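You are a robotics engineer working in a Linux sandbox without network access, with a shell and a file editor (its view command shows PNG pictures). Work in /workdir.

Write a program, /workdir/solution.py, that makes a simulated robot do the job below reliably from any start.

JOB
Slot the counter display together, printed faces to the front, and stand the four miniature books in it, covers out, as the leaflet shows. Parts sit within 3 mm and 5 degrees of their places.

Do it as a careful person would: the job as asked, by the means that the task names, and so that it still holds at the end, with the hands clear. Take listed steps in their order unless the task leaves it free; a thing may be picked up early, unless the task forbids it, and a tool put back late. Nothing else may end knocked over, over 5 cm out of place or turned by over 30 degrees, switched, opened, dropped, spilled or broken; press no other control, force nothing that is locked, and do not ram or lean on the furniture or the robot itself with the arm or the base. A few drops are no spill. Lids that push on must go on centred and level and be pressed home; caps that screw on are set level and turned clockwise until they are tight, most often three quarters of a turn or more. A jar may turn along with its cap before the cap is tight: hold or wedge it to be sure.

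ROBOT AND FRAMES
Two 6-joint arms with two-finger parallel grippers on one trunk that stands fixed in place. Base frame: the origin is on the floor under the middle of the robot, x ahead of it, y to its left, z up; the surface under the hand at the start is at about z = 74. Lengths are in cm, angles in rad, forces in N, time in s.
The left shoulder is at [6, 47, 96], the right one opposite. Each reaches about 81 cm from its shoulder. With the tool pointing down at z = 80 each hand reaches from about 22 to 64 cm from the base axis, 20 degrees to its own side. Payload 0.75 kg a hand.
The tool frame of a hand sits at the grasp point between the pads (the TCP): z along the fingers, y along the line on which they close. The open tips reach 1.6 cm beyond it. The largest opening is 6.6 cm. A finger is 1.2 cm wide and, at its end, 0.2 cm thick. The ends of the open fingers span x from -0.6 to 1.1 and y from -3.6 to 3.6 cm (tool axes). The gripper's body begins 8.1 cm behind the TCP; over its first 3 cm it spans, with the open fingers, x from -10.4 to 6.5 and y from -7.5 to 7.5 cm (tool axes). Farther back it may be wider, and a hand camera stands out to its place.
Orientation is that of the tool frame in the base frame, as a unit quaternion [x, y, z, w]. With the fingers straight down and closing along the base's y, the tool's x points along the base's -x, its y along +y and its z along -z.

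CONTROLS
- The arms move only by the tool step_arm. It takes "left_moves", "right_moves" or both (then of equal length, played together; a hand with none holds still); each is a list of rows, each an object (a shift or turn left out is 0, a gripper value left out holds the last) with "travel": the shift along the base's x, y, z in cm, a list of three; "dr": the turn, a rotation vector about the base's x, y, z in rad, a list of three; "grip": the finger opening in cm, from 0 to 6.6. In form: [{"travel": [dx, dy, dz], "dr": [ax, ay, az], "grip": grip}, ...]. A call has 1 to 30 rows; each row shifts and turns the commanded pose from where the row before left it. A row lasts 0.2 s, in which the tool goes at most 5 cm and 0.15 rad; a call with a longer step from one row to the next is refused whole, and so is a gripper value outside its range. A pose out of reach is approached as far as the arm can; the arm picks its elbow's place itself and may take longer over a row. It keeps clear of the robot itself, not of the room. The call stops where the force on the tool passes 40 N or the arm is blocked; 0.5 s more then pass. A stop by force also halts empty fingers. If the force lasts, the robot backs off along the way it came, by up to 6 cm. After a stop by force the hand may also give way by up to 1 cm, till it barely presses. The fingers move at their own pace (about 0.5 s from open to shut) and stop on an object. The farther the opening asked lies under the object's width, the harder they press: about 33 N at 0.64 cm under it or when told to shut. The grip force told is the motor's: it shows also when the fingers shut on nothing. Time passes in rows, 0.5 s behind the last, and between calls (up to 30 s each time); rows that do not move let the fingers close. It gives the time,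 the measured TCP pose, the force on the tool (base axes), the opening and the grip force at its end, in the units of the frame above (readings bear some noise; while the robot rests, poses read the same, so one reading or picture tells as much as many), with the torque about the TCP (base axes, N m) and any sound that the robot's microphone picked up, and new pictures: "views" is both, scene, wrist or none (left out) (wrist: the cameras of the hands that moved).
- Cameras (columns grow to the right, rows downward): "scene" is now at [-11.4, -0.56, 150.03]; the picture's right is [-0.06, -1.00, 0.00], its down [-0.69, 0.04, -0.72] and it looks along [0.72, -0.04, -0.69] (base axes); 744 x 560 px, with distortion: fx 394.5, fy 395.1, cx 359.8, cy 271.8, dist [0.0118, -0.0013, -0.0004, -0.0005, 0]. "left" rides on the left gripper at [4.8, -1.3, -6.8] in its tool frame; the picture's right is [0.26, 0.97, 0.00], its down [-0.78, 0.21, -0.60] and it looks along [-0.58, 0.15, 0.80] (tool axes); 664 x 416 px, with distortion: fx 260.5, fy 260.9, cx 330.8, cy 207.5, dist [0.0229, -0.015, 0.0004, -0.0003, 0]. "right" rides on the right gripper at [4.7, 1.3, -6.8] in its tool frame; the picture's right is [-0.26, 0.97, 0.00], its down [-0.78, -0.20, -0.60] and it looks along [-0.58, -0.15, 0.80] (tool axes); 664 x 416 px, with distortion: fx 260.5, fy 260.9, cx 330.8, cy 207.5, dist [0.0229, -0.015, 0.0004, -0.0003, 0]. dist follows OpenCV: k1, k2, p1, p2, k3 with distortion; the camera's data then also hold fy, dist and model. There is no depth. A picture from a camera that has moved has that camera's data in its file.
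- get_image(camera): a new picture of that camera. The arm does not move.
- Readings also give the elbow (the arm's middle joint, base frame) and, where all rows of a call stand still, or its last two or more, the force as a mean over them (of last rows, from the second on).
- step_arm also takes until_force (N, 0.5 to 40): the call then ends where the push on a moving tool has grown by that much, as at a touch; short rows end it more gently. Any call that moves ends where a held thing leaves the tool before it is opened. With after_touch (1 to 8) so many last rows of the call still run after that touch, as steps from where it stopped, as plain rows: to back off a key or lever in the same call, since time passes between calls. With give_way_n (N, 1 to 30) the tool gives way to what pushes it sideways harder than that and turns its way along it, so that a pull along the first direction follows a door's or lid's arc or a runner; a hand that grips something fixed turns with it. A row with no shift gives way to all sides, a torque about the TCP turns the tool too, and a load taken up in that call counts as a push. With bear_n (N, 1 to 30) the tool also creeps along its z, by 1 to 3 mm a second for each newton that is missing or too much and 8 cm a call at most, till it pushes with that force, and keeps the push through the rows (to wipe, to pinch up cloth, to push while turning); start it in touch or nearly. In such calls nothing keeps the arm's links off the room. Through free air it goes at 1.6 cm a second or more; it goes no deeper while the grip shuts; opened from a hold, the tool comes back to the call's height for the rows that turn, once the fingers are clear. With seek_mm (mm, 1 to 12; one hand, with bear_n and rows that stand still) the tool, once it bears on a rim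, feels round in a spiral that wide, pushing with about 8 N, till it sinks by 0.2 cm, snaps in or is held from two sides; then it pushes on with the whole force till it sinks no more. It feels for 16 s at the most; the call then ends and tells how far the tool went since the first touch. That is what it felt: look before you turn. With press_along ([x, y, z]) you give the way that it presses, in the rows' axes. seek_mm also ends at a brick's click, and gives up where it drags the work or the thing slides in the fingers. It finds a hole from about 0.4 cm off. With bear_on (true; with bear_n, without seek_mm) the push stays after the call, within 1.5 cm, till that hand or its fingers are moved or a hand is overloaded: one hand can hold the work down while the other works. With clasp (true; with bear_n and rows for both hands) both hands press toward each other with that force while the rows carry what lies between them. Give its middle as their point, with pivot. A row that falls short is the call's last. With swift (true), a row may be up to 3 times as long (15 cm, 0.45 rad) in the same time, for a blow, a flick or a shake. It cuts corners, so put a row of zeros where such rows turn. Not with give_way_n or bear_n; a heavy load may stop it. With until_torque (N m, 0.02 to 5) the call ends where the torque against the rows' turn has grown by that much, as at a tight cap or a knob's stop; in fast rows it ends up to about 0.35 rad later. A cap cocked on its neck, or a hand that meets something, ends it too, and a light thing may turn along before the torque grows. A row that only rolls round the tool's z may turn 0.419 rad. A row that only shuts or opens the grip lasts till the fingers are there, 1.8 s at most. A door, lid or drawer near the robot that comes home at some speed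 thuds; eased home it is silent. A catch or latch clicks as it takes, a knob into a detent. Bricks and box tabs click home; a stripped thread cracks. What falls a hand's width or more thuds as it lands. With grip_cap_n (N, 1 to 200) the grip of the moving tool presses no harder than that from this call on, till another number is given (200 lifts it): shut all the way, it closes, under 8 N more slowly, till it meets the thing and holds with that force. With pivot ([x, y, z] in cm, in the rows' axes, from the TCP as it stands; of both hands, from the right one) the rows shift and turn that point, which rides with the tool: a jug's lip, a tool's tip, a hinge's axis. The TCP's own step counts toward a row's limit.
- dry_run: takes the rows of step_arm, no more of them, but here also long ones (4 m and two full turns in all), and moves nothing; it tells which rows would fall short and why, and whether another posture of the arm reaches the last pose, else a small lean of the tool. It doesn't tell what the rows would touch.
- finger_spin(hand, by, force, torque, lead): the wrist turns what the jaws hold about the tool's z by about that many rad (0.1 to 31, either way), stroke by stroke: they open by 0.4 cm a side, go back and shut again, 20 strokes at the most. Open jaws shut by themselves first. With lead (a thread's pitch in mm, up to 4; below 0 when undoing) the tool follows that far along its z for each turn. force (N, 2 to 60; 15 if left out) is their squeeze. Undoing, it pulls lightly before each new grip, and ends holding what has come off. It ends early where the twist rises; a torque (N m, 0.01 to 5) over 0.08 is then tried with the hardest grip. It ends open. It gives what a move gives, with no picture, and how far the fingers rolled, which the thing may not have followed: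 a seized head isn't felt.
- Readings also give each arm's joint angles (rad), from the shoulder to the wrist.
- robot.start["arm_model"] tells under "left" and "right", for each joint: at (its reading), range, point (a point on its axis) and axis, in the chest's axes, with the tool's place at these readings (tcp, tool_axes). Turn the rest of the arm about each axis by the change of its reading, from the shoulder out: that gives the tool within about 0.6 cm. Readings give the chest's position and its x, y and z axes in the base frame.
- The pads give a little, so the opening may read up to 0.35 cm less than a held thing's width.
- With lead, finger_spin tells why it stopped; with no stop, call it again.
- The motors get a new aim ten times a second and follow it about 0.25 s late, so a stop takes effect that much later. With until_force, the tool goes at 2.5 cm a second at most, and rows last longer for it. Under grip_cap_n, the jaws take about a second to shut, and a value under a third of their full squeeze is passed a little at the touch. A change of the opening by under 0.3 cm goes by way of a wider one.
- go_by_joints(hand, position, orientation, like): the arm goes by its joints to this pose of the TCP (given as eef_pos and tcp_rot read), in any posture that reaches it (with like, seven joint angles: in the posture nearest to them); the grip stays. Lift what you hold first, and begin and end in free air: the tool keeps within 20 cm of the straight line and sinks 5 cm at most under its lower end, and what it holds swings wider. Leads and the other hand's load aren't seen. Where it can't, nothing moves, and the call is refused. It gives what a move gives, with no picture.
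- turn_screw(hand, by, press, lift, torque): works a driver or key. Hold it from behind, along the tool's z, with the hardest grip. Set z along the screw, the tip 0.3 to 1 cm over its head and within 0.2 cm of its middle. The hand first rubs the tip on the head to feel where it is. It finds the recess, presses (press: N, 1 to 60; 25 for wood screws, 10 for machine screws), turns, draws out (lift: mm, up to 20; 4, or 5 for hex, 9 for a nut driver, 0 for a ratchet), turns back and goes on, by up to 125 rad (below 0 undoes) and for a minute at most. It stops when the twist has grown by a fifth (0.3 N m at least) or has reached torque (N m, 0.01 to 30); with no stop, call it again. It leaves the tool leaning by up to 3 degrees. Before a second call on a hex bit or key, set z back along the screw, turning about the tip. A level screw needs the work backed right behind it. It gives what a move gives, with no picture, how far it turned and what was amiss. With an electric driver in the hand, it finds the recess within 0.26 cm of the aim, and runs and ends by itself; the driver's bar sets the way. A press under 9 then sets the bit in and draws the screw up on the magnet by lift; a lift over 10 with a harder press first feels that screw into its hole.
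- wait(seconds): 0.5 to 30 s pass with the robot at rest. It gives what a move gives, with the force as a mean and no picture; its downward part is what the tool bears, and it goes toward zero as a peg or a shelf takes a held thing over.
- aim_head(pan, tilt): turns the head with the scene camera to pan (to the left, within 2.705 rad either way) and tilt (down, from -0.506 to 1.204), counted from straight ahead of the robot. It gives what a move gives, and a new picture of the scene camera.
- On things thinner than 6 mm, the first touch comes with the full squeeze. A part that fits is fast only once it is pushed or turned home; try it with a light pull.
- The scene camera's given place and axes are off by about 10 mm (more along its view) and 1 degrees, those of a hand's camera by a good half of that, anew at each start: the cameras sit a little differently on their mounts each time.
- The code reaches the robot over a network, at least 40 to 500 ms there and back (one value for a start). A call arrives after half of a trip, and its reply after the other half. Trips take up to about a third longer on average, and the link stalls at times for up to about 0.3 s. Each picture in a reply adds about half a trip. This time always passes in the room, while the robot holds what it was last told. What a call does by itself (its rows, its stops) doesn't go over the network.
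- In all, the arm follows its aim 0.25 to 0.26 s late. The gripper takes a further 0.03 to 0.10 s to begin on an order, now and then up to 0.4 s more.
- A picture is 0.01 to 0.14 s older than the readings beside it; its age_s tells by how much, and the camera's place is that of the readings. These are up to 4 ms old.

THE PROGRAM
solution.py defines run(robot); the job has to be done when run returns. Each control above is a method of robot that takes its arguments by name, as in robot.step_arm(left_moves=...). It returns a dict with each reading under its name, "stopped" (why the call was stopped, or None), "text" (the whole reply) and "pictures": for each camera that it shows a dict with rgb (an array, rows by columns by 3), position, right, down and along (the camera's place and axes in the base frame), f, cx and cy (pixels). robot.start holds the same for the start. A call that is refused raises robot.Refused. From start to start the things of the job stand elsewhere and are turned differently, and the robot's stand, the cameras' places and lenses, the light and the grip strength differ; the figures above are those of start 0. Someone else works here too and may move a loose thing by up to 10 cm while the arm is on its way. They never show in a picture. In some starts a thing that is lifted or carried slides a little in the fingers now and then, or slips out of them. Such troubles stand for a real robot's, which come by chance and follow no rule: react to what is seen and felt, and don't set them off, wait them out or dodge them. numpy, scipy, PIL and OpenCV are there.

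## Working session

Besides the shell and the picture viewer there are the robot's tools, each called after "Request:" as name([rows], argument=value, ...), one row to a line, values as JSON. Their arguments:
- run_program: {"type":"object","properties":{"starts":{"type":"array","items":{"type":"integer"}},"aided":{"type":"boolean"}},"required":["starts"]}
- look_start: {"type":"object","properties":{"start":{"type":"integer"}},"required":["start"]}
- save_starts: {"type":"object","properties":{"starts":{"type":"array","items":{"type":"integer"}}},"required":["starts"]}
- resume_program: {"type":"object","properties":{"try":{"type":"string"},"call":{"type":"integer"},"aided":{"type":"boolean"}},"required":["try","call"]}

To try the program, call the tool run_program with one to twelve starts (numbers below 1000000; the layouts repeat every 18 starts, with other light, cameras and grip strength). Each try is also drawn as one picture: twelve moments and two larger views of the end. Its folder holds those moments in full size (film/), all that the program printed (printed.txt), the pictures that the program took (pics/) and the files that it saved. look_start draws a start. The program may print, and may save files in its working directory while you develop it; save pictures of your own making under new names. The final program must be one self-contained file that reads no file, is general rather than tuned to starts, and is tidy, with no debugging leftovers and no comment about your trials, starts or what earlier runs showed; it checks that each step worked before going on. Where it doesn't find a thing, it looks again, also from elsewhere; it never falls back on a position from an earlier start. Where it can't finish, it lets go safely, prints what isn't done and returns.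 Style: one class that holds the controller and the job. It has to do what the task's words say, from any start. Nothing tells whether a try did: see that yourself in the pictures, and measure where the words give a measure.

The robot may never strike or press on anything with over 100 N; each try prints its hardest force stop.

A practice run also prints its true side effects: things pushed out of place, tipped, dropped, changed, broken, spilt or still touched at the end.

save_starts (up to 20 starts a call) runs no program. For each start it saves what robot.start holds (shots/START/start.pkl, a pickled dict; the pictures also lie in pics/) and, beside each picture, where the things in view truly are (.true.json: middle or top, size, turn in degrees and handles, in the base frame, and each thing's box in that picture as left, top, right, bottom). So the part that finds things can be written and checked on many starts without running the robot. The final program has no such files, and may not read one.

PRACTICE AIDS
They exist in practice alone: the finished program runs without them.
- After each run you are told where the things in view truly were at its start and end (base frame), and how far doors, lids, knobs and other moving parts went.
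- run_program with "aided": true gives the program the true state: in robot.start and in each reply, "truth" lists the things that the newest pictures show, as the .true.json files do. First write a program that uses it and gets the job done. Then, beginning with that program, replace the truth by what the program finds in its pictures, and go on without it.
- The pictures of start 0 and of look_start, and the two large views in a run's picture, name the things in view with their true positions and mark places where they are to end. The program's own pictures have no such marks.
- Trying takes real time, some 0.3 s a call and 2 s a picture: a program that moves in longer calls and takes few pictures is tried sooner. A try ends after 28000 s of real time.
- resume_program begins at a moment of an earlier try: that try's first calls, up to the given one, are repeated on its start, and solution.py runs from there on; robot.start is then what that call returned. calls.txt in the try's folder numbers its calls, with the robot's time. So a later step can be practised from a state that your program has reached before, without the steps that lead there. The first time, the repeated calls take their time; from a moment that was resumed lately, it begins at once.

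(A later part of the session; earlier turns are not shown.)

```bash
cd /workdir && cat src/f_plan.py src/g_core.py
```

```text
# ---------------------------------------------------------------- the display

DOWN = turn(y=180)
TIP = 1.73
SIDES = ("left side", "right side")
CROSSES = ("back", "middle", "lip")
CARDS = SIDES + CROSSES + ("header",)
HOLDERS = ("cross holder", "side holder")
STANDS = HOLDERS + ("plinth",)
RANGES = {"cross holder": (-60, 0), "side holder": (-5, 52), "plinth": (-40, 40)}
ORDER = SIDES + ("step",) + CROSSES + ("header",) + BOOKS

# Where the cards wait, in their holder's axes.
RACKS = {
    "left side": ("side holder", shift(3.5, 6, BOARD) @ turn(z=90)),
    "right side": ("side holder", shift(-3.5, 6, BOARD) @ turn(z=90)),
    "lip": ("cross holder", shift(0, -13, BOARD)),
    "header": ("cross holder", shift(0, 0.5, BOARD)),
    "middle": ("cross holder", shift(0, 6.8, BOARD)),
    "back": ("cross holder", shift(0, 12.2, BOARD)),
}
SHELF = shift(0, -6.5, BOARD)

# Where the leaflet puts each part, in the plinth's axes.
SEATS = {
    "left side": shift(-7.5, 0, 0.6) @ turn(z=90), "right side": shift(7.5, 0, 0.6) @ turn(z=90),
    "step": shift(0, 1.5, 2), "back": shift(0, 3.8, 2), "middle": shift(0, -0.8, 2), "lip": shift(0, -4.55, 2),
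    "header": shift(0, 3.8, 17),
    "red": shift(-3.6, 1.5, 8), "green": shift(3.6, 1.5, 8),
    "yellow": shift(-3.6, -2.67, 2), "blue": shift(3.6, -2.67, 2),
}

# The heights over its seat at which each part comes to a narrow place.
GATES = {"left side": (1.4,), "right side": (1.4,), "step": (13.4,),
         "back": (14.0, 8.5, 5.8), "middle": (7.95, 6.0, 4.55, 3.4), "lip": (3.6, 1.8),
         "header": (2.0,), "red": (2.8,), "green": (2.8,), "yellow": (3.6,), "blue": (3.6,)}

# How closely each part is lined up before it goes in, along and across.
SLACKS = {**dict.fromkeys(SIDES, (0.13, 0.08)), "step": (0.1, 0.12), **dict.fromkeys(CROSSES, (0.11, 0.09)),
          "header": (0.15, 0.07), **dict.fromkeys(BOOKS, (0.15, 0.2))}

# How high over its seat a part may be let go, where the hand has no room lower down.
DROPS = {"middle": 1.5}

# The fingers' opening for taking each part, and for letting it go.
OPENINGS = {**dict.fromkeys(CARDS, (2.2, 1.2)), **dict.fromkeys(SIDES, (2.2, 2.2)),
            **dict.fromkeys(BOOKS, (6.6, 6.35)), "step": (6.2, 5.0)}
APPROACH = 5.0
WORK_YAW = -135

# How far poses may be off before a picture is looked at.
HAND_DOUBT = spread(0.25, 0.25, 0.25, 0.6, 0.6, 0.6)
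STAND_DOUBT = spread(0.35, 0.35, 0.01, 0.03, 0.03, 1.3)
SMALL_DOUBT = spread(0.4, 0.4, 0.02, 0.1, 0.1, 4)
RACK_DOUBT = spread(0.3, 0.06, 0.02, 2.5, 0.1, 0.5)
SEAT_DOUBT = spread(0.08, 0.03, 0.05, 1.5, 0.2, 0.2)
LANDING_DOUBT = spread(0.12, 0.05, 0.7, 1.5, 1.0, 0.3)
HOLD_DOUBT = spread(0.25, 0.05, 0.25, 1.5, 2.5, 1.5)


def pinch(tip, tilt, flip, lean=0.0, across=0.0):
    """The tool's pose on a part, with the fingertips at tip.

    The fingers close along the part's y, turned by across about z.  tilt takes
    the hand to the side in the fingers' plane, and lean takes it out of that plane."""
    return shift(*tip) @ turn(z=across) @ turn(x=lean) @ turn(y=tilt) @ DOWN @ turn(z=180 * flip) @ shift(z=-TIP)


def grasps(name, shape, tilts=(25, 30, 35, 45, 55)):
    """The ways to hold a part, each with its cost, the tool's pose for taking it and that for carrying it.

    A card that is taken with a lean straightens up between the fingers."""
    top = shape.high[2]
    if name in SIDES:
        ways = [(abs(tilt) / 25, (3.2 - tilt / 80, 0, 11.2), tilt, 0, 0) for tilt in range(-50, 11, 10)]
    elif name in BOOKS:
        ways = [(abs(tilt - tilts[2]) / 20, (0, 0.0, top - 1.25), tilt, 0, -90) for tilt in tilts]
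    elif name == "step":
        ways = [(tilt / 25 + abs(x) / 3, (x, 0, top - 1.6), tilt, 0, 0) for tilt in (0, 10, 20, 30) for x in (0, -2, -4)]
    else:
        ways = [(tilt / 30 + abs(x) / 3 + lean / 3, (x, 0, top - (2.2 if top > 10 and lean < 6 else 1.4)), tilt, lean, 0)
                for tilt in (0, 10, 20, 30, 45, 60) for x in (0, -3, 3, 6) for lean in ((0, 5, 10, 15) if top > 8 else (0,))]
    return sorted([(cost + flip / 3, pinch(tip, tilt, flip, lean, across), pinch(tip, tilt, flip, 0, across))
                   for cost, tip, tilt, lean, across in ways for flip in (0, 1)], key=lambda way: way[0])


def finger_skin(gap):
    """Points along the fingers' edges, in the tool's axes."""
    points = []
    for sign in (1, -1):
        blade, root = finger_points(gap, sign)
        share = np.linspace(0, 1, 7)[:, None, None]
        points += [(blade[:4] * (1 - share) + blade[[4, 6, 5, 7]] * share).reshape(-1, 3), root]
    return np.vstack(points)


HAND_SKIN = np.vstack([box_skin(low, high, 2.2) for low, high in HAND_BOXES])


def clearance(poses, points, boxes, floor=TABLE_Z, most=4.0):
    """For each pose, how near points that ride on it come to the boxes or the floor."""
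    poses = np.reshape(poses, (-1, 4, 4))
    middle = (points.min(0) + points.max(0)) / 2
    radius = np.linalg.norm(points - middle, axis=1).max()
    least = np.minimum((poses[:, 2, :3] @ points.T).min(1) + poses[:, 2, 3] - floor, most)
    if not boxes:
        return least
    places, lows, highs = map(np.array, zip(*boxes))
    local = (poses[:, :3] @ np.append(middle, 1) - places[:, None, :3, 3]) @ places[:, :3, :3]
    bounds = np.linalg.norm(local - np.clip(local, lows[:, None], highs[:, None]), axis=2) - radius
    for number in np.argsort(bounds.min(1)):
        near = bounds[number] < least
        if near.any():
            least[near] = np.minimum(least[near], box_distance(poses[near], points, boxes[number]))
    return least


def forearm_room(arm, angles, boxes):
    """For rows of angles, how near the forearm comes to the boxes."""
    return clearance(forward(arm, angles)[1][2], np.linspace(arm.points[2], arm.points[4], 8), boxes, most=7.5) - 3.5


def joint_line(arm, start, end, pace):
    """Joint angles along a straight line in joint space, eased at both ends, its start left out."""
    poses = forward(arm, np.linspace(start, end, 7))[0]
    steps = np.abs([difference(b, a) for a, b in zip(poses, poses[1:])])
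    length = 6 * max(np.linalg.norm(steps[:, :3], axis=1).max(), 28 * np.linalg.norm(steps[:, 3:], axis=1).max())
    count = int(max(length, 20 * np.abs(end - start).max()) / pace) + 3
    speeds = np.minimum(np.minimum(np.arange(count), np.arange(count)[::-1]) * 0.4 + 0.3, 1)
    return start + np.outer(np.cumsum(speeds) / speeds.sum(), end - start)


# ---------------------------------------------------------------- the robot at work

# The least step that each joint makes reliably from rest (rad), and the way (cm) that gets them all sliding.
LEAST_STEP = np.array([1.3, 7, 7, 7, 7, 6]) / 1000
RUN_UP = 1.5
OPEN = 6.6
PLATFORM = (np.eye(4), np.array([-40, -70, 0]), np.array([16, 70, 79]))


class Assembler:
    """Drives the two arms and does the job.  A step that fails raises RuntimeError."""

    def __init__(self, robot):
        self.robot = robot
        self.shapes = make_shapes()
        self.frames, self.hands, self.lenses = {}, {}, {}
        self.votes = dict.fromkeys(("plinth",) + BOOKS, 0.0)
        self.done, self.tries, self.grasps_used, self.setbacks = [], Counter(), Counter(), 0
        start = robot.start
        for name in HANDS:
            angles = np.array(start[name + "_joint angles"])[MOTORS]
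            arm = make_arm(start["arm_model"][name], start["chest position"])
            self.hands[name] = Record(
                name=name, eye=name + " eye", hold=name + " hold", side=1 if name == "left" else -1, arm=arm, held=None, errand=None,
                aim=angles + friction(arm, angles)[0][0], sag=np.zeros(6), repeats=0, offsets=np.zeros(9), rest=np.zeros(6),
                doubt=np.diag(np.append(np.array([0.7, 0.8, 0.9, 1.4, 1.6, 1.8]) * DEG, [0.2] * 3) ** 2))
            read = shift(*start[name + "_eef_pos"])
            read[:3, :3] = Rotation.from_quat(start[name + "_tcp_rot"]).as_matrix()
            self.frames[name] = frame(read)
            self.frames[name + " eye"] = frame(inverse(read) @ camera_pose(start["pictures"][name]), name)
            self.frames[name + " hold"] = frame(np.eye(4), name)
        self.note(start)

    # ------------------------------------------------------------ where the hands are

    def other(self, hand):
        return self.hands["right" if hand.name == "left" else "left"]

    def note(self, reply):
        """Takes over the readings of a reply."""
        for hand in self.hands.values():
            hand.angles = np.array(reply[hand.name + "_joint angles"])[MOTORS]
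            hand.gap = reply[hand.name + "_finger_gap"]
            self.frames[hand.name].pose = self.tool_at(hand, hand.angles)[0]
        return reply

    def pose(self, name):
        return placed(self.frames, name)

    def tool_at(self, hand, angles):
        """Where the tool truly is when the joints read these angles."""
        return displaced(forward(hand.arm, angles + hand.offsets[:6])[0], hand.rest + np.append(hand.offsets[6:], [0] * 3))

    def angles_for(self, hand, poses):
        angles, room = backward(hand.arm, displaced(poses, -hand.rest - np.append(hand.offsets[6:], [0] * 3)))
        return angles - hand.offsets[:6], room

    def learn_offsets(self, hand, sigma):
        """Explains the tool's pose, as a picture gave it, by offsets of the joints and the shoulder."""
        seen, hand.rest = self.frames[hand.name].pose, np.zeros(6)
        slopes = np.c_[jacobian(hand.arm, hand.angles), np.eye(6, 3)]
        noise = np.diag(spread(0.15, 0.15, 0.15, 0.35, 0.35, 0.35) ** 2 + np.repeat(sigma.reshape(2, 3).max(1), 3) ** 2)
        gain = hand.doubt @ slopes.T @ np.linalg.inv(slopes @ hand.doubt @ slopes.T + noise)
        hand.offsets = hand.offsets + gain @ difference(seen, self.tool_at(hand, hand.angles)[0])
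        hand.doubt = 1.03 * (hand.doubt - gain @ slopes @ hand.doubt)
        hand.rest = difference(seen, self.tool_at(hand, hand.angles)[0])

    # ------------------------------------------------------------ moving

    def play(self, hand, path, gap=None, free=True):
        """Takes the joints through these angles, aiming past them by their friction and sag.

        In free air, the sag is learnt anew from where the joints come to rest."""
        path = np.array([hand.angles, *path])
        sags, spans = friction(hand.arm, path)
        slack, run = np.clip((hand.aim - path[0] - sags[0] - hand.sag) / spans[0], -1, 1), np.zeros(6)
        aims = [hand.aim]
        for step, angles, sag, span in zip(np.diff(path, axis=0), path[1:], sags[1:], spans[1:]):
            run = np.where(step * run < 0, 0, run) + step
            slack = np.clip(slack + step / 0.001, -1, 1) * (run != 0)
            aims.append(angles + sag + hand.sag + slack * span)
        self.send(hand, aims, gap)
        if free:
            hand.repeats = hand.repeats + 1 if np.abs(path[-1] - path[0]).max() < 0.1 else 0
            gain = (0.5, 0.8, 0.5, 0.35)[min(hand.repeats, 3)] * (np.abs(run) > LEAST_STEP)
            hand.sag = np.clip(hand.sag + gain * (path[-1] - hand.angles), -3 * spans[-1], 3 * spans[-1])

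    def send(self, hand, aims, gap=None):
        poses = forward(hand.arm, aims)[0]
        rows = []
        for six in map(difference, poses[1:], poses):
            count = int(max(np.linalg.norm(six[:3]) / 4.8, np.linalg.norm(six[3:]) / 0.145)) + 1
            row = {"travel": (six[:3] / count).tolist(), "dr": (six[3:] / count).tolist()}
            rows += [row if gap is None else dict(row, grip=gap)] * count
        hand.aim = aims[-1]
        for first in range(0, len(rows), 30):
            reply = self.note(self.robot.step_arm(**{hand.name + "_moves": rows[first:first + 30]}))
            if reply["stopped"] or any("out of reach" in key for key in reply):
                hand.aim = self.slack_aim(hand)
            if reply["stopped"]:
                raise RuntimeError(f"the {hand.name} arm was stopped: {reply['stopped']}")

    def set_gap(self, hand, gap):
        self.note(self.robot.step_arm(**{hand.name + "_moves": [{"grip": gap}]}))

    def slack_aim(self, hand):
        """The aim at which the arm stays where it is and presses on nothing."""
        return hand.angles + friction(hand.arm, hand.angles)[0][0] + hand.sag

    def path_for(self, hand, poses):
        angles, room = self.angles_for(hand, poses)
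        if room.min() < -0.1 or np.abs(np.diff([hand.angles, *angles], axis=0)).max() > 1.0:
            raise RuntimeError(f"the {hand.name} hand cannot reach")
        return angles

    def slide(self, hand, pose, pace=1.0, gap=None, free=True):
        """Moves the tool along a straight line, by pace (cm) a row, and ends gently."""
        poses = line(self.pose(hand.name), pose, pace)
        last = poses[-2] if len(poses) > 1 else self.pose(hand.name)
        self.play(hand, self.path_for(hand, [*poses[:-1], displaced(last, 0.7 * difference(pose, last)), pose]), gap, free)

    def stroke(self, hand, start, end, point=(0, 0, TIP), free=True):
        """Draws the tool back to start, and takes it to end at an even pace.

        Only joints that slide all the way stop where they should.  So those with
        little to do are left where they stick, and the others make up for it at
        a point of the tool."""
        plain = self.path_for(hand, [start, *line(start, end, 0.28)])
        slopes = jacobian(hand.arm, plain[-1])
        slopes[:3] += np.cross(slopes[3:].T, end[:3, :3] @ point).T
        slopes *= np.array([1, 1, 0.7, 4, 4, 7])[:, None]
        idle = np.abs(plain[-1] - plain[0]) < 0.0013 * len(plain)
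        stuck, path = np.zeros(6, bool), plain
        for joints in ([1, 2, 3, 4, 5], [0]):
            stuck[joints] = (idle & (np.abs(path[-1] - hand.angles) < LEAST_STEP * (1 if free else 1.6)))[joints]
            path = np.where(stuck, hand.angles, plain)
            live = slopes[:, ~stuck]
            path[:, ~stuck] -= (path - plain) @ slopes.T @ live @ np.linalg.inv(live.T @ live + 60 * np.eye(live.shape[1]))
        back = np.linspace(hand.angles, path[0], 2 + int(np.linalg.norm(difference(start, self.pose(hand.name))[:3]) / 0.8))
        self.play(hand, [*back[1:], *path, *path[-1:].repeat(0 if free else 2, 0)], free=free)

    def wiggle(self, hand, point, radius, sink=0.0):
        """Swings a point of the tool twice round a level circle by the wrist alone, while the arm pushes down."""
        tool = shift(z=-sink) @ forward(hand.arm, hand.aim)[0][0]
        wrist = carry(tool @ inverse(hand.arm.tool), hand.arm.points[4])
        lever = carry(tool, point) - wrist
        phases = np.arange(10) * 2 * np.pi / 5
        turns = np.cross([0, 0, 1], np.c_[np.cos(phases), np.sin(phases), 0 * phases]) * radius / lever[2]
        poses = [shift(*wrist) @ twist([0, 0, 0, *by]) @ shift(*-wrist) @ tool for by in turns]
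        self.send(hand, [hand.aim, *backward(hand.arm, poses + [tool] * 3)[0]])

    def miss(self, hand, pose, points, axes):
        """How far points of the tool are from where they would be at this pose, along these axes."""
< truncated lines 288-299 >
..., names):
        return [(self.pose(name), low, high) for name in names for low, high in self.frames[name].shape.boxes]

    def things(self, *but):
        """The names of what stands about, apart from what is held."""
        held = [hand.held for hand in self.hands.values()]
        return [name for name, part in self.frames.items() if part.shape and name not in held + list(but)]

    def arm_boxes(self, hand, angles=None):
        angles = hand.angles if angles is None else angles
        tool, wide = self.tool_at(hand, angles)[0], hand.gap / 2
        fingers = [((-1.7, -wide - 1.5, -2.5), (1.7, wide + 1.5, TIP)), ((-2.7, -wide - 3, -8.1), (3, wide + 3, -2.5))]
        boxes = [(tool, *np.array(box)) for box in [*HAND_BOXES, *fingers]] + limb_boxes(hand.arm, angles)
        if hand.held:
            part = tool @ inverse(self.pose(hand.name)) @ self.pose(hand.held)
            boxes.append((part, self.shapes[hand.held].low, self.shapes[hand.held].high))
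        return boxes

    def room_along(self, hand, angles, boxes):
        """How near the hand, its load and its forearm come to the boxes at each row of angles."""
        tools, parts = self.tool_at(hand, angles), [HAND_SKIN, finger_skin(hand.gap)]
        if hand.held:
            parts.append(carry(inverse(self.pose(hand.name)) @ self.pose(hand.held), self.shapes[hand.held].rim))
        return np.minimum.reduce([clearance(tools, points, boxes) for points in parts] + [forearm_room(hand.arm, angles, boxes)])

    def stops(self, hand, angles):
        """Joint angles around these, mostly higher and nearer to the shoulder, that a route may go by."""
        tool = self.tool_at(hand, angles)[0]
        home = np.append(hand.arm.points[1, :2] - tool[:2, 3], 0)
        home /= np.linalg.norm(home)
        moves = [[0, 0, up] + home * back for up, back in ((4, 0), (9, 0), (15, 0), (5, 4), (10, 5), (15, 7), (20, 12), (8, 12))]
        moves += [-tool[:3, 2] * back for back in (4, 9)]
        poses = [shift(*move) @ tool for move in moves]
        for six in np.random.default_rng(0).standard_normal((50, 6)) * spread(7, 7, 6, 15, 15, 20):
            poses.append(displaced(tool, six + np.append(4 * home + [0, 0, 10], [0, 0, 0])))
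        angles, room = self.angles_for(hand, poses)
        return angles[room > 0.5]

    def route(self, hand, goal):
        """A path of joint angles to the goal that keeps clear of everything, or None."""
        boxes = self.boxes(self.things()) + self.arm_boxes(self.other(hand)) + [PLATFORM]
        ends = np.array([hand.angles, goal])
        tight, spots = self.room_along(hand, ends, boxes), self.tool_at(hand, ends)[:, :3, 3]

        def clear(angles):
            away = np.linalg.norm(self.tool_at(hand, angles)[:, None, :3, 3] - spots, axis=2)
            return self.room_along(hand, angles, boxes) >= np.minimum((tight - 0.25 + 0.2 * away).min(1), 2.4)

        if tight[1] < 0.2:
            return None
        nodes = np.vstack([self.stops(hand, ends[0]), self.stops(hand, goal), [0.3, -0.35, 1.5, 0, 1.5, ends[:, 5].mean()]])
        nodes = np.vstack([ends, nodes[clear(nodes)]])
        lengths = np.linalg.norm((nodes[:, None] - nodes) * [4, 4, 3, 1, 1.5, 1], axis=2) + 0.15
        checked = np.zeros(lengths.shape, bool)
        for _ in range(500):
            onward, way = dijkstra(lengths, indices=1, return_predecessors=True)[1], [0]
            while way[-1] > 1 or len(way) == 1:
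                way.append(onward[way[-1]])
            if way[-1] < 0:
                break
            legs = list(zip(way, way[1:]))
            for a, b in sorted(legs, key=min):
                checked[a, b] = checked[a, b] or clear(joint_line(hand.arm, nodes[a], nodes[b], 1.5)).all()
                if not checked[a, b]:
                    lengths[a, b] = lengths[b, a] = 0
                    break
            else:
                return np.vstack([joint_line(hand.arm, nodes[a], nodes[b], 2.4 if hand.held else 3.6) for a, b in legs])
        return None

    def travel(self, hand, pose, gap=None, make_room=True):
        """Takes the tool to a pose through free air.  The other hand gives way if it has to."""
        angles, room = self.angles_for(hand, pose)
        if room[0] < 0:
            raise RuntimeError(f"the {hand.name} hand cannot reach")
        path = self.route(hand, angles[0])
        if path is None and make_room and not self.other(hand).held:
            self.park(self.other(hand), False)
            path = self.route(hand, angles[0])
        if path is None:
            raise RuntimeError(f"the {hand.name} hand finds no free way")
        self.play(hand, path, gap)

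    def park(self, hand, make_room=True):
        """Takes a hand out to the side, from where it looks at the table's middle."""
        pose = shift(32, 38 * hand.side, 101) @ turn(z=-62 * hand.side) @ turn(y=-33) @ DOWN
        if np.abs(difference(pose, self.pose(hand.name))[:3]).max() > 2:
            self.travel(hand, pose, OPEN, make_room)

    # ------------------------------------------------------------ looking

    def mask(self, view, camera, own=None, tools=None):
        """Marks where the robot hides things in a view."""
        hulls = []
        for hand in self.hands.values():
            tool, angles = (tools or {}).get(hand.name, (self.pose(hand.name), hand.angles))
            hulls += [carry(tool, part) for sign in (1, -1) for part in finger_points(hand.gap, sign)]
            if hand.name != own:
                hulls += [box_corners(box) for box in [(tool, *box) for box in HAND_BOXES] + limb_boxes(hand.arm, angles)]
        view.hidden = cv2.dilate(hull_mask(view, [carry(inverse(camera), hull) for hull in hulls]), np.ones((7, 7)))

    def look(self, *cameras):
        views = []
        for camera in cameras:
            picture = self.robot.get_image(camera=camera)["pictures"][camera]
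            view = develop(picture)
            if camera == "scene":
                view.camera, view.aside = camera, 1.5
                self.frames.setdefault(camera, frame(camera_pose(picture)))
            else:
                view.camera, view.aside, view.gap = camera + " eye", 2.0, self.hands[camera].gap
            self.mask(view, self.pose(view.camera), camera)
            self.lenses[camera] = Record(size=view.size, focal=view.focal, centre=view.centre, dist=view.dist)
            views.append(view)
        return views

    def doubt(self, name):
        """How far a thing may be from where it was last seen."""
        parent = self.frames[name].parent
        if name in CARDS and parent:
            return RACK_DOUBT if parent in HOLDERS else SEAT_DOUBT if name in self.done else LANDING_DOUBT
        return STAND_DOUBT if name in HOLDERS + ("plinth",) else SMALL_DOUBT

    def borne_out(self, name, result):
        """Whether a fit found enough of a thing's edges.  A card may also be vouched for by what it stands in."""
        parent = self.frames[name].parent
        need = (0.36 if name in CARDS or parent else 0.4 if name == "plinth" else 0.5) * 0.9 ** min(self.setbacks, 3)
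        group = [other for other in self.group(parent) if other in result.count] if parent in STANDS else [name]
        together = np.average([result.share[other] for other in group], weights=[result.count[other] + 1 for other in group])
        return result.count[name] >= 10 and result.share[name] >= (0.6 * need if name in CARDS and together > 0.45 else need)

    def refit(self, views, names, others=(), scale=1.0):
        """Fits the hands that took the views, and these things, to the pictures, and tells which things show.

        The others only help to place the cameras.  Where the first of the things
        is not borne out, nothing is changed."""
        free, held = {}, [hand.held for hand in self.hands.values()]
        for view in views:
            if view.camera == "scene":
                free["scene"] = HAND_DOUBT / 2
            else:
                free[self.frames[view.camera].parent] = HAND_DOUBT
        cameras, movers = list(free), {name: self.frames[name].parent if name in held else name for name in [*names, *others]}
        for name in sorted(movers, key=lambda name: len(lineage(self.frames, name))):
            free[movers[name]] = HOLD_DOUBT * scale if name in held else self.doubt(name) * (1 if name in CARDS else scale)
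        before = {name: self.frames[name].pose for name in free}
        result = fit(self.frames, views, list(movers), free)
        result.shown = [name for name in movers if self.borne_out(name, result)]
        kept = cameras + [movers[name] for name in names if name in result.shown or name in STANDS] if names[0] in result.shown else []
        votes = {name: [facing_vote(self.frames, view, name) for view in views] for name in result.shown
                 if kept and name in self.votes and self.frames[name].parent is None and not (name == "plinth" and self.done)}
        for name in free:
            if name not in kept:
                self.frames[name].pose = before[name]
            elif name in HANDS:
                self.learn_offsets(self.hands[name], result.sigma[name])
        for name, cast_votes in votes.items():
            self.votes[name] += np.dot(cast_votes, np.abs(cast_votes))
            if self.votes[name] < 0:
                self.frames[name].pose = self.frames[name].pose @ turn(z=180)
                self.votes[name] *= -1
        return result

    def group(self, name):
        """A thing and all that stands in it."""
        return [name] + [other for other, part in self.frames.items() if part.parent == name]

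    def ground(self, spots, *but):
        """The height of the table, or of a holder's board, at these spots."""
        heights = np.full(len(spots), TABLE_Z)
        for holder in HOLDERS:
            if holder in self.frames and holder not in but:
                inside = np.abs(carry(inverse(self.pose(holder)), spots))[:, :2] < self.shapes[holder].high[:2]
                heights[inside.all(1)] += BOARD
        return heights

    def find(self, name, views, xs=(24, 68), ys=(-60, 52)):
        """Searches the views for a thing that stands upright, and tells whether it is there."""
        self.frames.setdefault(name, frame(np.eye(4), None, self.shapes[name]))
        for card, (holder, pose) in RACKS.items():
            if holder == name:
                self.frames.setdefault(card, frame(pose, holder, self.shapes[card]))
        group = self.group(name)
        pieces = [(self.shapes[part], inverse(self.pose(name)) @ self.pose(part)) for part in group]
        yaws = np.arange(-130, -49, 5) if name in HOLDERS else np.arange(0, 180 if len(group) == 1 and name not in BOOKS else 360, 12)
        found = search(self.frames, views, pieces, np.array([turn(z=yaw) for yaw in yaws]), xs, ys,
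                       lambda spots: self.ground(spots, name))
        boxes = self.boxes([other for other in self.things(*group) if other in RACKS])
        first, best = {part: self.frames[part].pose for part in group}, (0.55, None)
        for match, pose in found:
            if match < 0.6 * found[0][0] or clearance(shift(z=0.5) @ pose, self.shapes[name].rim, boxes)[0] < 0:
                continue
            self.frames[name].pose = pose
            free = {part: self.doubt(part) * (2.5 if part == name else 1) for part in group}
            free[name][2:5] = 0
            result = fit(self.frames, views, group, free)
            merit = result.share[name] + 0.5 * match
            if result.count[name] >= 8 and merit > best[0]:
                best = merit, {part: self.frames[part].pose for part in group}
            for part in group:
                self.frames[part].pose = first[part]
        for part, pose in (best[1] or {}).items():
            self.frames[part].pose = pose
        if name in self.votes and len(group) == 1:
            self.votes[name] = 0.0
        return best[1] is not None

    def share_seen(self, hand, angles, points):
        """What share of the points a hand's camera would see at these joint angles."""
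        tool, lens = self.tool_at(hand, angles)[0], self.lenses[hand.name]
        camera = tool @ self.frames[hand.eye].pose
        self.mask(lens, camera, hand.name, {hand.name: (tool, angles)})
        seen = carry(inverse(camera), points)
        bodies = [(self.frames[name].shape, inverse(camera) @ self.pose(name)) for name in self.things()]
        pixels = project(lens, seen)
        return np.mean(within(lens, pixels, 12) & (lookup(lens.hidden, pixels[:, None])[:, 0] == 0)
                       & (cast(bodies, camera, seen / seen[:, 2:])[0] > seen[:, 2] - 1))

    def watch(self, hand, points, azimuth, elevation=38, distance=23, busy=()):
        """Takes a hand to where its camera sees these points, as nearly as may be from the given side.

        busy are joint angles that the other arm is going to pass through."""
        other, eye, middle = self.other(hand), self.frames[hand.eye].pose, np.mean(points, 0)
        sight = eye[:3, :3] @ [0, -0.16, 0.987]
        upright = np.eye(4)
        upright[:3, :3] = Rotation.align_vectors([[0, 0, -1], [0, 1, 0]], [sight, [0, 1, 0]], [100, 1])[0].as_matrix()
        ways = np.array(list(product(range(-100, 101, 20), (-12, 0, 12, 24), range(-160, 161, 40), (0, 4, 9, 15))))
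        costs = np.abs(ways) @ [1 / 22, 1 / 12, 1 / 90, 1 / 5]
        poses = np.tile(shift(*middle), (len(ways), 1, 1))
        poses[:, :3, :3] = Rotation.from_euler("ZYZ", ways[:, :3] + [azimuth + 180, elevation - 90, 0], degrees=True).as_matrix()
        poses = poses @ upright
        poses[:, :3, 3] -= np.einsum("nij,nj->ni", poses[:, :3, :3], eye[:3, 3] + np.outer(distance + ways[:, 3], sight))
        angles, room = self.angles_for(hand, poses)
        fixed = self.boxes(self.things()) + [PLATFORM]
        moving = [box for row in [other.angles, *busy] for box in self.arm_boxes(other, row)] if len(busy) else []
        order = np.array([number for number in np.argsort(costs) if room[number] > 1.5], int)
        best, least, tried = None, np.inf, 0
        for chosen in np.array_split(order, len(order) // 30 + 1):
            if not len(chosen) or costs[chosen[0]] > least or tried > 30:
                break
            free = np.minimum(self.room_along(hand, angles[chosen], fixed) + 0.5, self.room_along(hand, angles[chosen], moving))
            for number in chosen[free > 3]:
                if costs[number] < least:
                    tried += 1
                    cost = costs[number] + 7 * (1 - self.share_seen(hand, angles[number], points))
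                    if cost < least:
                        best, least = poses[number], cost
        if best is None:
            raise RuntimeError(f"the {hand.name} hand finds no place to look from")
        if np.abs(difference(best, self.pose(hand.name)) * [1, 1, 1, 20, 20, 20]).max() > 2:
            self.travel(hand, best, OPEN)
```

```bash
cd /workdir && grep -n "def miss" -A 14 src/g_core.py; cat src/h_stock.py src/i_take.py
```

```text
154:    def miss(self, hand, pose, points, axes):
155-        """How far points of the tool are from where they would be at this pose, along these axes."""
156-        return np.abs((carry(self.pose(hand.name), points) - carry(pose, points)) @ axes[:3, :3]).max(0)
157-
158-    def settle(self, hand, start, end, slack, points=((0, 0, TIP),), axes=None):
159-        """Repeats a stroke till it leaves points of the tool within slack of where they belong."""
160-        for _ in range(4):
161-            self.stroke(hand, start, end, np.mean(points, 0))
162-            if np.all(self.miss(hand, end, points, end if axes is None else axes) <= slack):
163-                return
164-
165-    # ------------------------------------------------------------ planning
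166-
167-    def boxes(self, names):
168-        return [(self.pose(name), low, high) for name in names for low, high in self.frames[name].shape.boxes]

    # ------------------------------------------------------------ taking stock

    def inspect(self, name, *cameras):
        """Looks at a thing and at what it stands in or goes into, and tells whether it is about where it was."""
        views, root = self.look(*cameras), lineage(self.frames, name)[-1]
        names = list(dict.fromkeys([name] + self.group("plinth" if root in HANDS else root)))
        others = [other for other in self.things(*names) if "scene" in cameras and (
            other in STANDS or np.linalg.norm(difference(self.pose(other), self.pose(name))[:2]) < 18)]
        return any(name in self.refit(views, names, others, scale).shown for scale in (1, 3))

    def calibrate(self):
        """Finds how each hand's camera sits, from the outline of its fingers."""
        for hand in self.hands.values():
            first = develop(self.robot.start["pictures"][hand.name])
            first.camera, first.aside, first.gap = hand.eye, 2.0, self.robot.start[hand.name + "_finger_gap"]
            result = fit(self.frames, [first, *self.look(hand.name)], [hand.name],
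                         {hand.eye: spread(0.5, 0.5, 0.5, 0.45, 0.45, 0.45)}, (1, 0.4, 0.15))
            if result.share[hand.name] < 0.4:
                raise RuntimeError(f"the {hand.name} camera does not show its fingers")

    def anchor(self, views, names):
        """Fits all three cameras to the things, and then shifts the whole to where the hands are read."""
        read = np.array([self.pose(name)[:2, 3] for name in HANDS]) @ [1, 1j]
        fit(self.frames, views[:1], names, {"scene": spread(1, 1, 1.5, 1, 1, 1), **{name: self.doubt(name) for name in names}})
        for name, view in zip(HANDS, views[1:]):
            fit(self.frames, [view], names, {name: spread(1.2, 1.2, 0.6, 2, 2, 2)}, (1, 0.5, 0.2))
        result = fit(self.frames, views, names, {**dict.fromkeys(("scene",) + HANDS, 2 * HAND_DOUBT),
                                                 **{name: self.doubt(name) for name in names}})
        seen = np.array([self.pose(name)[:2, 3] for name in HANDS]) @ [1, 1j]
        angle = np.angle((read[0] - read[1]) / (seen[0] - seen[1]))
        move = read.mean() - seen.mean() * np.exp(1j * angle)
        for part in self.frames.values():
            if part.parent is None:
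                part.pose = twist([move.real, move.imag, 0, 0, 0, angle]) @ part.pose
        for name in HANDS:
            self.learn_offsets(self.hands[name], result.sigma[name])

    def seek(self, name, views):
        """Searches for a thing near where it was and then everywhere, if need be from other places."""
        x, y = self.pose(name)[:2, 3] if name in self.frames else (0, 0)
        for side in (14, 34, None):
            if x > 0 and self.find(name, views, (x - 12, x + 12), (y - 12, y + 12)) or self.find(name, views):
                self.refit(views, self.group(name), self.things(*self.group(name)))
                return views
            if side is None:
                raise RuntimeError(f"the {name} is not to be seen")
            for hand in self.hands.values():
                if not hand.held:
                    self.watch(hand, [(42, side * hand.side, TABLE_Z)], 180 - 50 * hand.side, 55, 36)
            views = self.look("scene", *HANDS)
            self.refit(views, [stand for stand in STANDS if stand != name])

    def survey(self):
        """Finds everything, and how the cameras truly sit.  Each new try looks with the head turned otherwise."""
        self.frames.pop("scene", None)
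        self.note(self.robot.aim_head(pan=(0.0, 0.2, -0.2)[self.setbacks % 3], tilt=0.85 + 0.1 * (self.setbacks % 2)))
        for hand in self.hands.values():
            here = self.pose(hand.name)
            self.slide(hand, shift(-2, 3 * hand.side, max(0, 102 - here[2, 3])) @ here, 2, OPEN)
        for hand in self.hands.values():
            self.park(hand)
        self.calibrate()
        views = self.look("scene", *HANDS)
        for name in STANDS:
            if not self.find(name, views[:1], ys=RANGES[name]):
                raise RuntimeError(f"the {name} is not to be seen")
        self.anchor(views, list(STANDS + CARDS))
        for name in ("step",) + BOOKS:
            if not self.find(name, views):
                views = self.seek(name, views)
        self.refit(views, self.things())

    def take_stock(self):
        """Stands back, and searches anew for whatever is no longer where it was."""
        for hand in self.hands.values():
            if not hand.held:
                self.park(hand)
        views = self.look("scene", *HANDS)
        names = sorted(self.things(), key=lambda name: name not in HOLDERS)
        result = self.refit(views, names)
        for name in names:
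            if self.frames[name].parent is None and result.count[name] >= 10 and name not in result.shown:
                views = self.seek(name, views)

    # ------------------------------------------------------------ taking and letting go

    def hand_room(self, hand, poses, gap, boxes):
        """How far the arm is from its limits, and the hand from the boxes, at poses of the tool."""
        angles, room = self.angles_for(hand, poses)
        return room, np.minimum.reduce([clearance(poses, HAND_SKIN, boxes) - 0.3, clearance(poses, finger_skin(gap), boxes),
                                        forearm_room(hand.arm, angles, boxes) - 0.5])

    def choose(self, hand, name, goal, entry, ways=None):
        """The best grasp for taking a part and setting it down at the goal.  A cost over 100 rules it out.

        After a trouble, grasps that are not yet tried come first.  The step's ends
        are alike, so its own axes may be turned round for this."""
        boxes = self.boxes(self.things(name))
        best = Record(cost=np.inf)
        for (cost, *grips), half in product(ways or grasps(name, self.shapes[name]), (0, 180) if name == "step" else (0,)):
            part, key = self.pose(name) @ turn(z=half), (name, grips[0].tobytes())
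            cost += 1.5 * self.grasps_used[key] * bool(self.setbacks)
            for tool, rise, gap in zip((part @ grips[0], goal @ grips[1]), (2.5, entry + 1.5), OPENINGS[name]):
                if cost < best.cost:
                    poses = np.array([tool, shift(z=rise) @ tool, tool @ shift(z=-APPROACH)])
                    room, clear = (values.min() for values in self.hand_room(hand, poses, gap, boxes))
                    cost += max(3 - room, 0) + 4 * max(0.8 - clear, 0) + (100 if room < 0.3 or clear < 0.1 else 0)
            if cost < best.cost:
                best = Record(cost=cost, taking=grips[0], carrying=grips[1], half=half, key=key)
        self.frames[name].pose = self.frames[name].pose @ turn(z=best.half)
        return best

    def expect(self, name, *cameras):
        before = self.pose(name)
        if not self.inspect(name, *cameras) or abs(difference(self.pose(name), before)[5]) > 25 * DEG:
            raise RuntimeError(f"the {name} is not where it was")

    def reach(self, hand, name, grasp, gap, depth, slack):
        """Brings the open fingers to a grasp on a thing, looking on the way.

        depth is how far before the grasp the fingertips pass the thing's outside."""
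        def tool(back):
            return self.pose(name) @ grasp @ shift(z=-back)

        self.travel(hand, tool(APPROACH), gap)
        self.expect(name, hand.name, "scene")
        near = min(depth + 0.6, APPROACH - RUN_UP)
        self.stroke(hand, tool(near + RUN_UP), tool(near))
        self.expect(name, hand.name, "scene")
        if np.any(self.miss(hand, tool(near), [(0, 0, TIP)], tool(0)) > slack):
            self.settle(hand, tool(near + RUN_UP), tool(near), slack)
        self.stroke(hand, tool(near + RUN_UP), tool(0), free=False)

    def holding(self, hand, name):
        """Whether the shut fingers stand as far apart as they do on this part."""
        width = 0.3 if name in CARDS else 5.6 if name in BOOKS else 4.0
        return max(0.4 * width, width - 0.5) < hand.gap < width + 0.3

    def take(self, hand, name, grasp):
        """Grasps a part and lifts it out of its place."""
        if grasp.cost > 100:
            raise RuntimeError(f"there is no way to grasp the {name}")
        shape = self.shapes[name]
        self.grasps_used[grasp.key] += 1
        depth = min((shape.high[2] - carry(grasp.taking, [0, 0, TIP])[2]) / -grasp.taking[2, 2], 3.3)
        self.reach(hand, name, grasp.taking, OPENINGS[name][0], depth, (0.25, 0.15, 0.3))
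        self.set_gap(hand, 0.0)
        if not self.holding(hand, name):
            self.let_go(hand, OPENINGS[name][0])
            raise RuntimeError(f"the fingers missed the {name}")
        rise = shift(*self.pose(name)[:3, 2] * 2.5)
        hand.held = name
        self.frames[hand.hold].pose = shift(z=TIP - 0.3)
        self.frames[name].parent = hand.hold
        self.frames[name].pose = inverse(grasp.carrying @ self.frames[hand.hold].pose)
        self.slide(hand, rise @ self.pose(hand.name), 0.6, free=False)

    def tool_for(self, hand, pose):
        """The pose of the tool that puts the held part at this pose."""
        return pose @ inverse(self.pose(hand.held)) @ self.pose(hand.name)

    def let_go(self, hand, gap, parent=None):
        """Opens the fingers and draws them back."""
        self.send(hand, [hand.aim, self.slack_aim(hand)])
        if hand.held:
            attach(self.frames, hand.held, parent)
        hand.held = hand.errand = None
        self.set_gap(hand, gap)
        self.slide(hand, self.pose(hand.name) @ shift(z=-APPROACH), 1.0, free=False)

    def put(self, hand, goal):
        """Stands the held part at a free place."""
        name, hand.errand = hand.held, goal
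        self.travel(hand, self.tool_for(hand, shift(z=3) @ goal))
        self.expect(name, hand.name, "scene")
        for height in (1, -0.15):
            self.stroke(hand, self.tool_for(hand, shift(z=2.5) @ goal), self.tool_for(hand, shift(z=height) @ goal), free=height > 0)
        self.let_go(hand, OPEN)
        self.frames[name].pose = shift(*self.pose(name)[:2, 3], goal[2, 3]) @ turn(z=yaw_of(self.pose(name)))

    # ------------------------------------------------------------ the plinth

    def plinth_room(self, poses, *but):
        boxes = self.boxes(self.things(*self.group("plinth"), *but))
        return clearance(poses, self.shapes["plinth"].rim, boxes, 0)

    def work_place(self):
        """Where the plinth is best worked on: near, between the holders, and facing the left arm."""
        spots = corners([36, 37.5, 39], np.arange(-22, 16, 0.5), [TABLE_Z])
        poses = np.array([shift(*spot) @ turn(z=WORK_YAW) for spot in spots])
        merit = 4 * np.minimum(self.plinth_room(poses, "step"), 2.6) - np.abs(spots - [36, -6, TABLE_Z]) @ [0.3, 0.3, 0]
        return poses[np.argmax(merit)]

    def plinth_path(self, goal):
        """The roomiest of a few ways to push the plinth over the table to the goal."""
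        start = self.pose("plinth")
        x, y, yaw = *start[:2, 3], yaw_of(start)
        paths = []
        for stops in ([(*goal[:2, 3], yaw)], [(x, goal[1, 3], yaw), (*goal[:2, 3], yaw)], [], [(x, goal[1, 3], yaw_of(goal))]):
            poses = [start] + [shift(a, b, TABLE_Z) @ turn(z=angle) for a, b, angle in stops] + [goal]
            path = np.vstack([line(a, b, 1.0) for a, b in zip(poses, poses[1:])])
            room = self.plinth_room(path, "step")
            paths.append((np.maximum(2 - room, 0).dot(np.maximum(2 - room, 0)) + 0.02 * len(path), path))
        return min(paths, key=lambda entry: entry[0])[1]

    def shelve_step(self):
        """Takes the step out of the plinth's way, to a free place on the cross panels' holder."""
        hand = self.hands["right"]
        self.take(hand, "step", self.choose(hand, "step", self.pose("cross holder") @ SHELF, 1.5))
        self.put(hand, self.pose("cross holder") @ SHELF)

    def drag(self, path):
        """Pinches an end of the plinth, one fingertip in its slot, and takes it along the path as far as the arm can."""
        start, boxes, gap = self.pose("plinth"), self.boxes(self.things("plinth")), 2.9
        best = (0, None)
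        for hand, end, along, tilt, across in product(self.hands.values(), (1, -1), (0, -4, 4), (0, -20, 20), (90, -90)):
            grasp = pinch((end * (7.6 + gap / 2), along, 1.5), tilt, 0, across=across)
            poses = np.array([start, *path]) @ grasp
            angles, room = self.angles_for(hand, poses)
            able = ((np.minimum(room, self.angles_for(hand, poses @ shift(z=-APPROACH))[1]) > 1.5)
                    & (np.abs(np.diff(angles, axis=0, prepend=angles[:1])).max(1) < 1))
            cost = abs(along) / 2 + abs(tilt) / 4
            if np.append(able, False).argmin() - cost + 10 > best[0]:
                for back in (0, APPROACH):
                    able &= self.hand_room(hand, poses @ shift(z=-back), gap, boxes)[1] > 0.8
                count = np.append(able, False).argmin() - 1
                merit = count - cost + 10 * (count == len(path))
                if count > 0 and merit > best[0]:
                    best = merit, (hand, grasp, count)
        if best[1] is None:
            raise RuntimeError("the plinth cannot be reached")
        hand, grasp, count = best[1]
        self.reach(hand, "plinth", grasp, gap, 0.5, (0.4, 0.09, 0.25))
        self.set_gap(hand, 0.0)
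        if 1.9 < hand.gap < 2.6 and np.abs(difference(self.pose("plinth"), start)[:3]).max() < 1.5:
            moves = path[:count] @ inverse(self.pose("plinth"))
            self.play(hand, self.path_for(hand, shift(z=0.1) @ moves @ self.pose(hand.name)), free=False)
            self.frames["plinth"].pose = path[count - 1]
        self.let_go(hand, 2.7)
        self.expect("plinth", hand.name, "scene")

    def set_plinth(self):
        """Brings the plinth to where both hands reach all of it."""
        for _ in range(6):
            goal = self.work_place()
            off = difference(goal, self.pose("plinth"))
            if np.hypot(*off[:2]) < 1.5 and abs(off[5]) < 6 * DEG:
                return
            path = self.plinth_path(goal)
            shelved = np.linalg.norm(difference(self.pose("cross holder") @ SHELF, self.pose("step"))[:3]) < 1.5
            if not shelved and clearance(path, self.shapes["plinth"].rim, self.boxes(["step"]), 0).min() < 2.5:
                self.shelve_step()
            else:
                self.drag(path)
        raise RuntimeError("the plinth does not come to its place")
```

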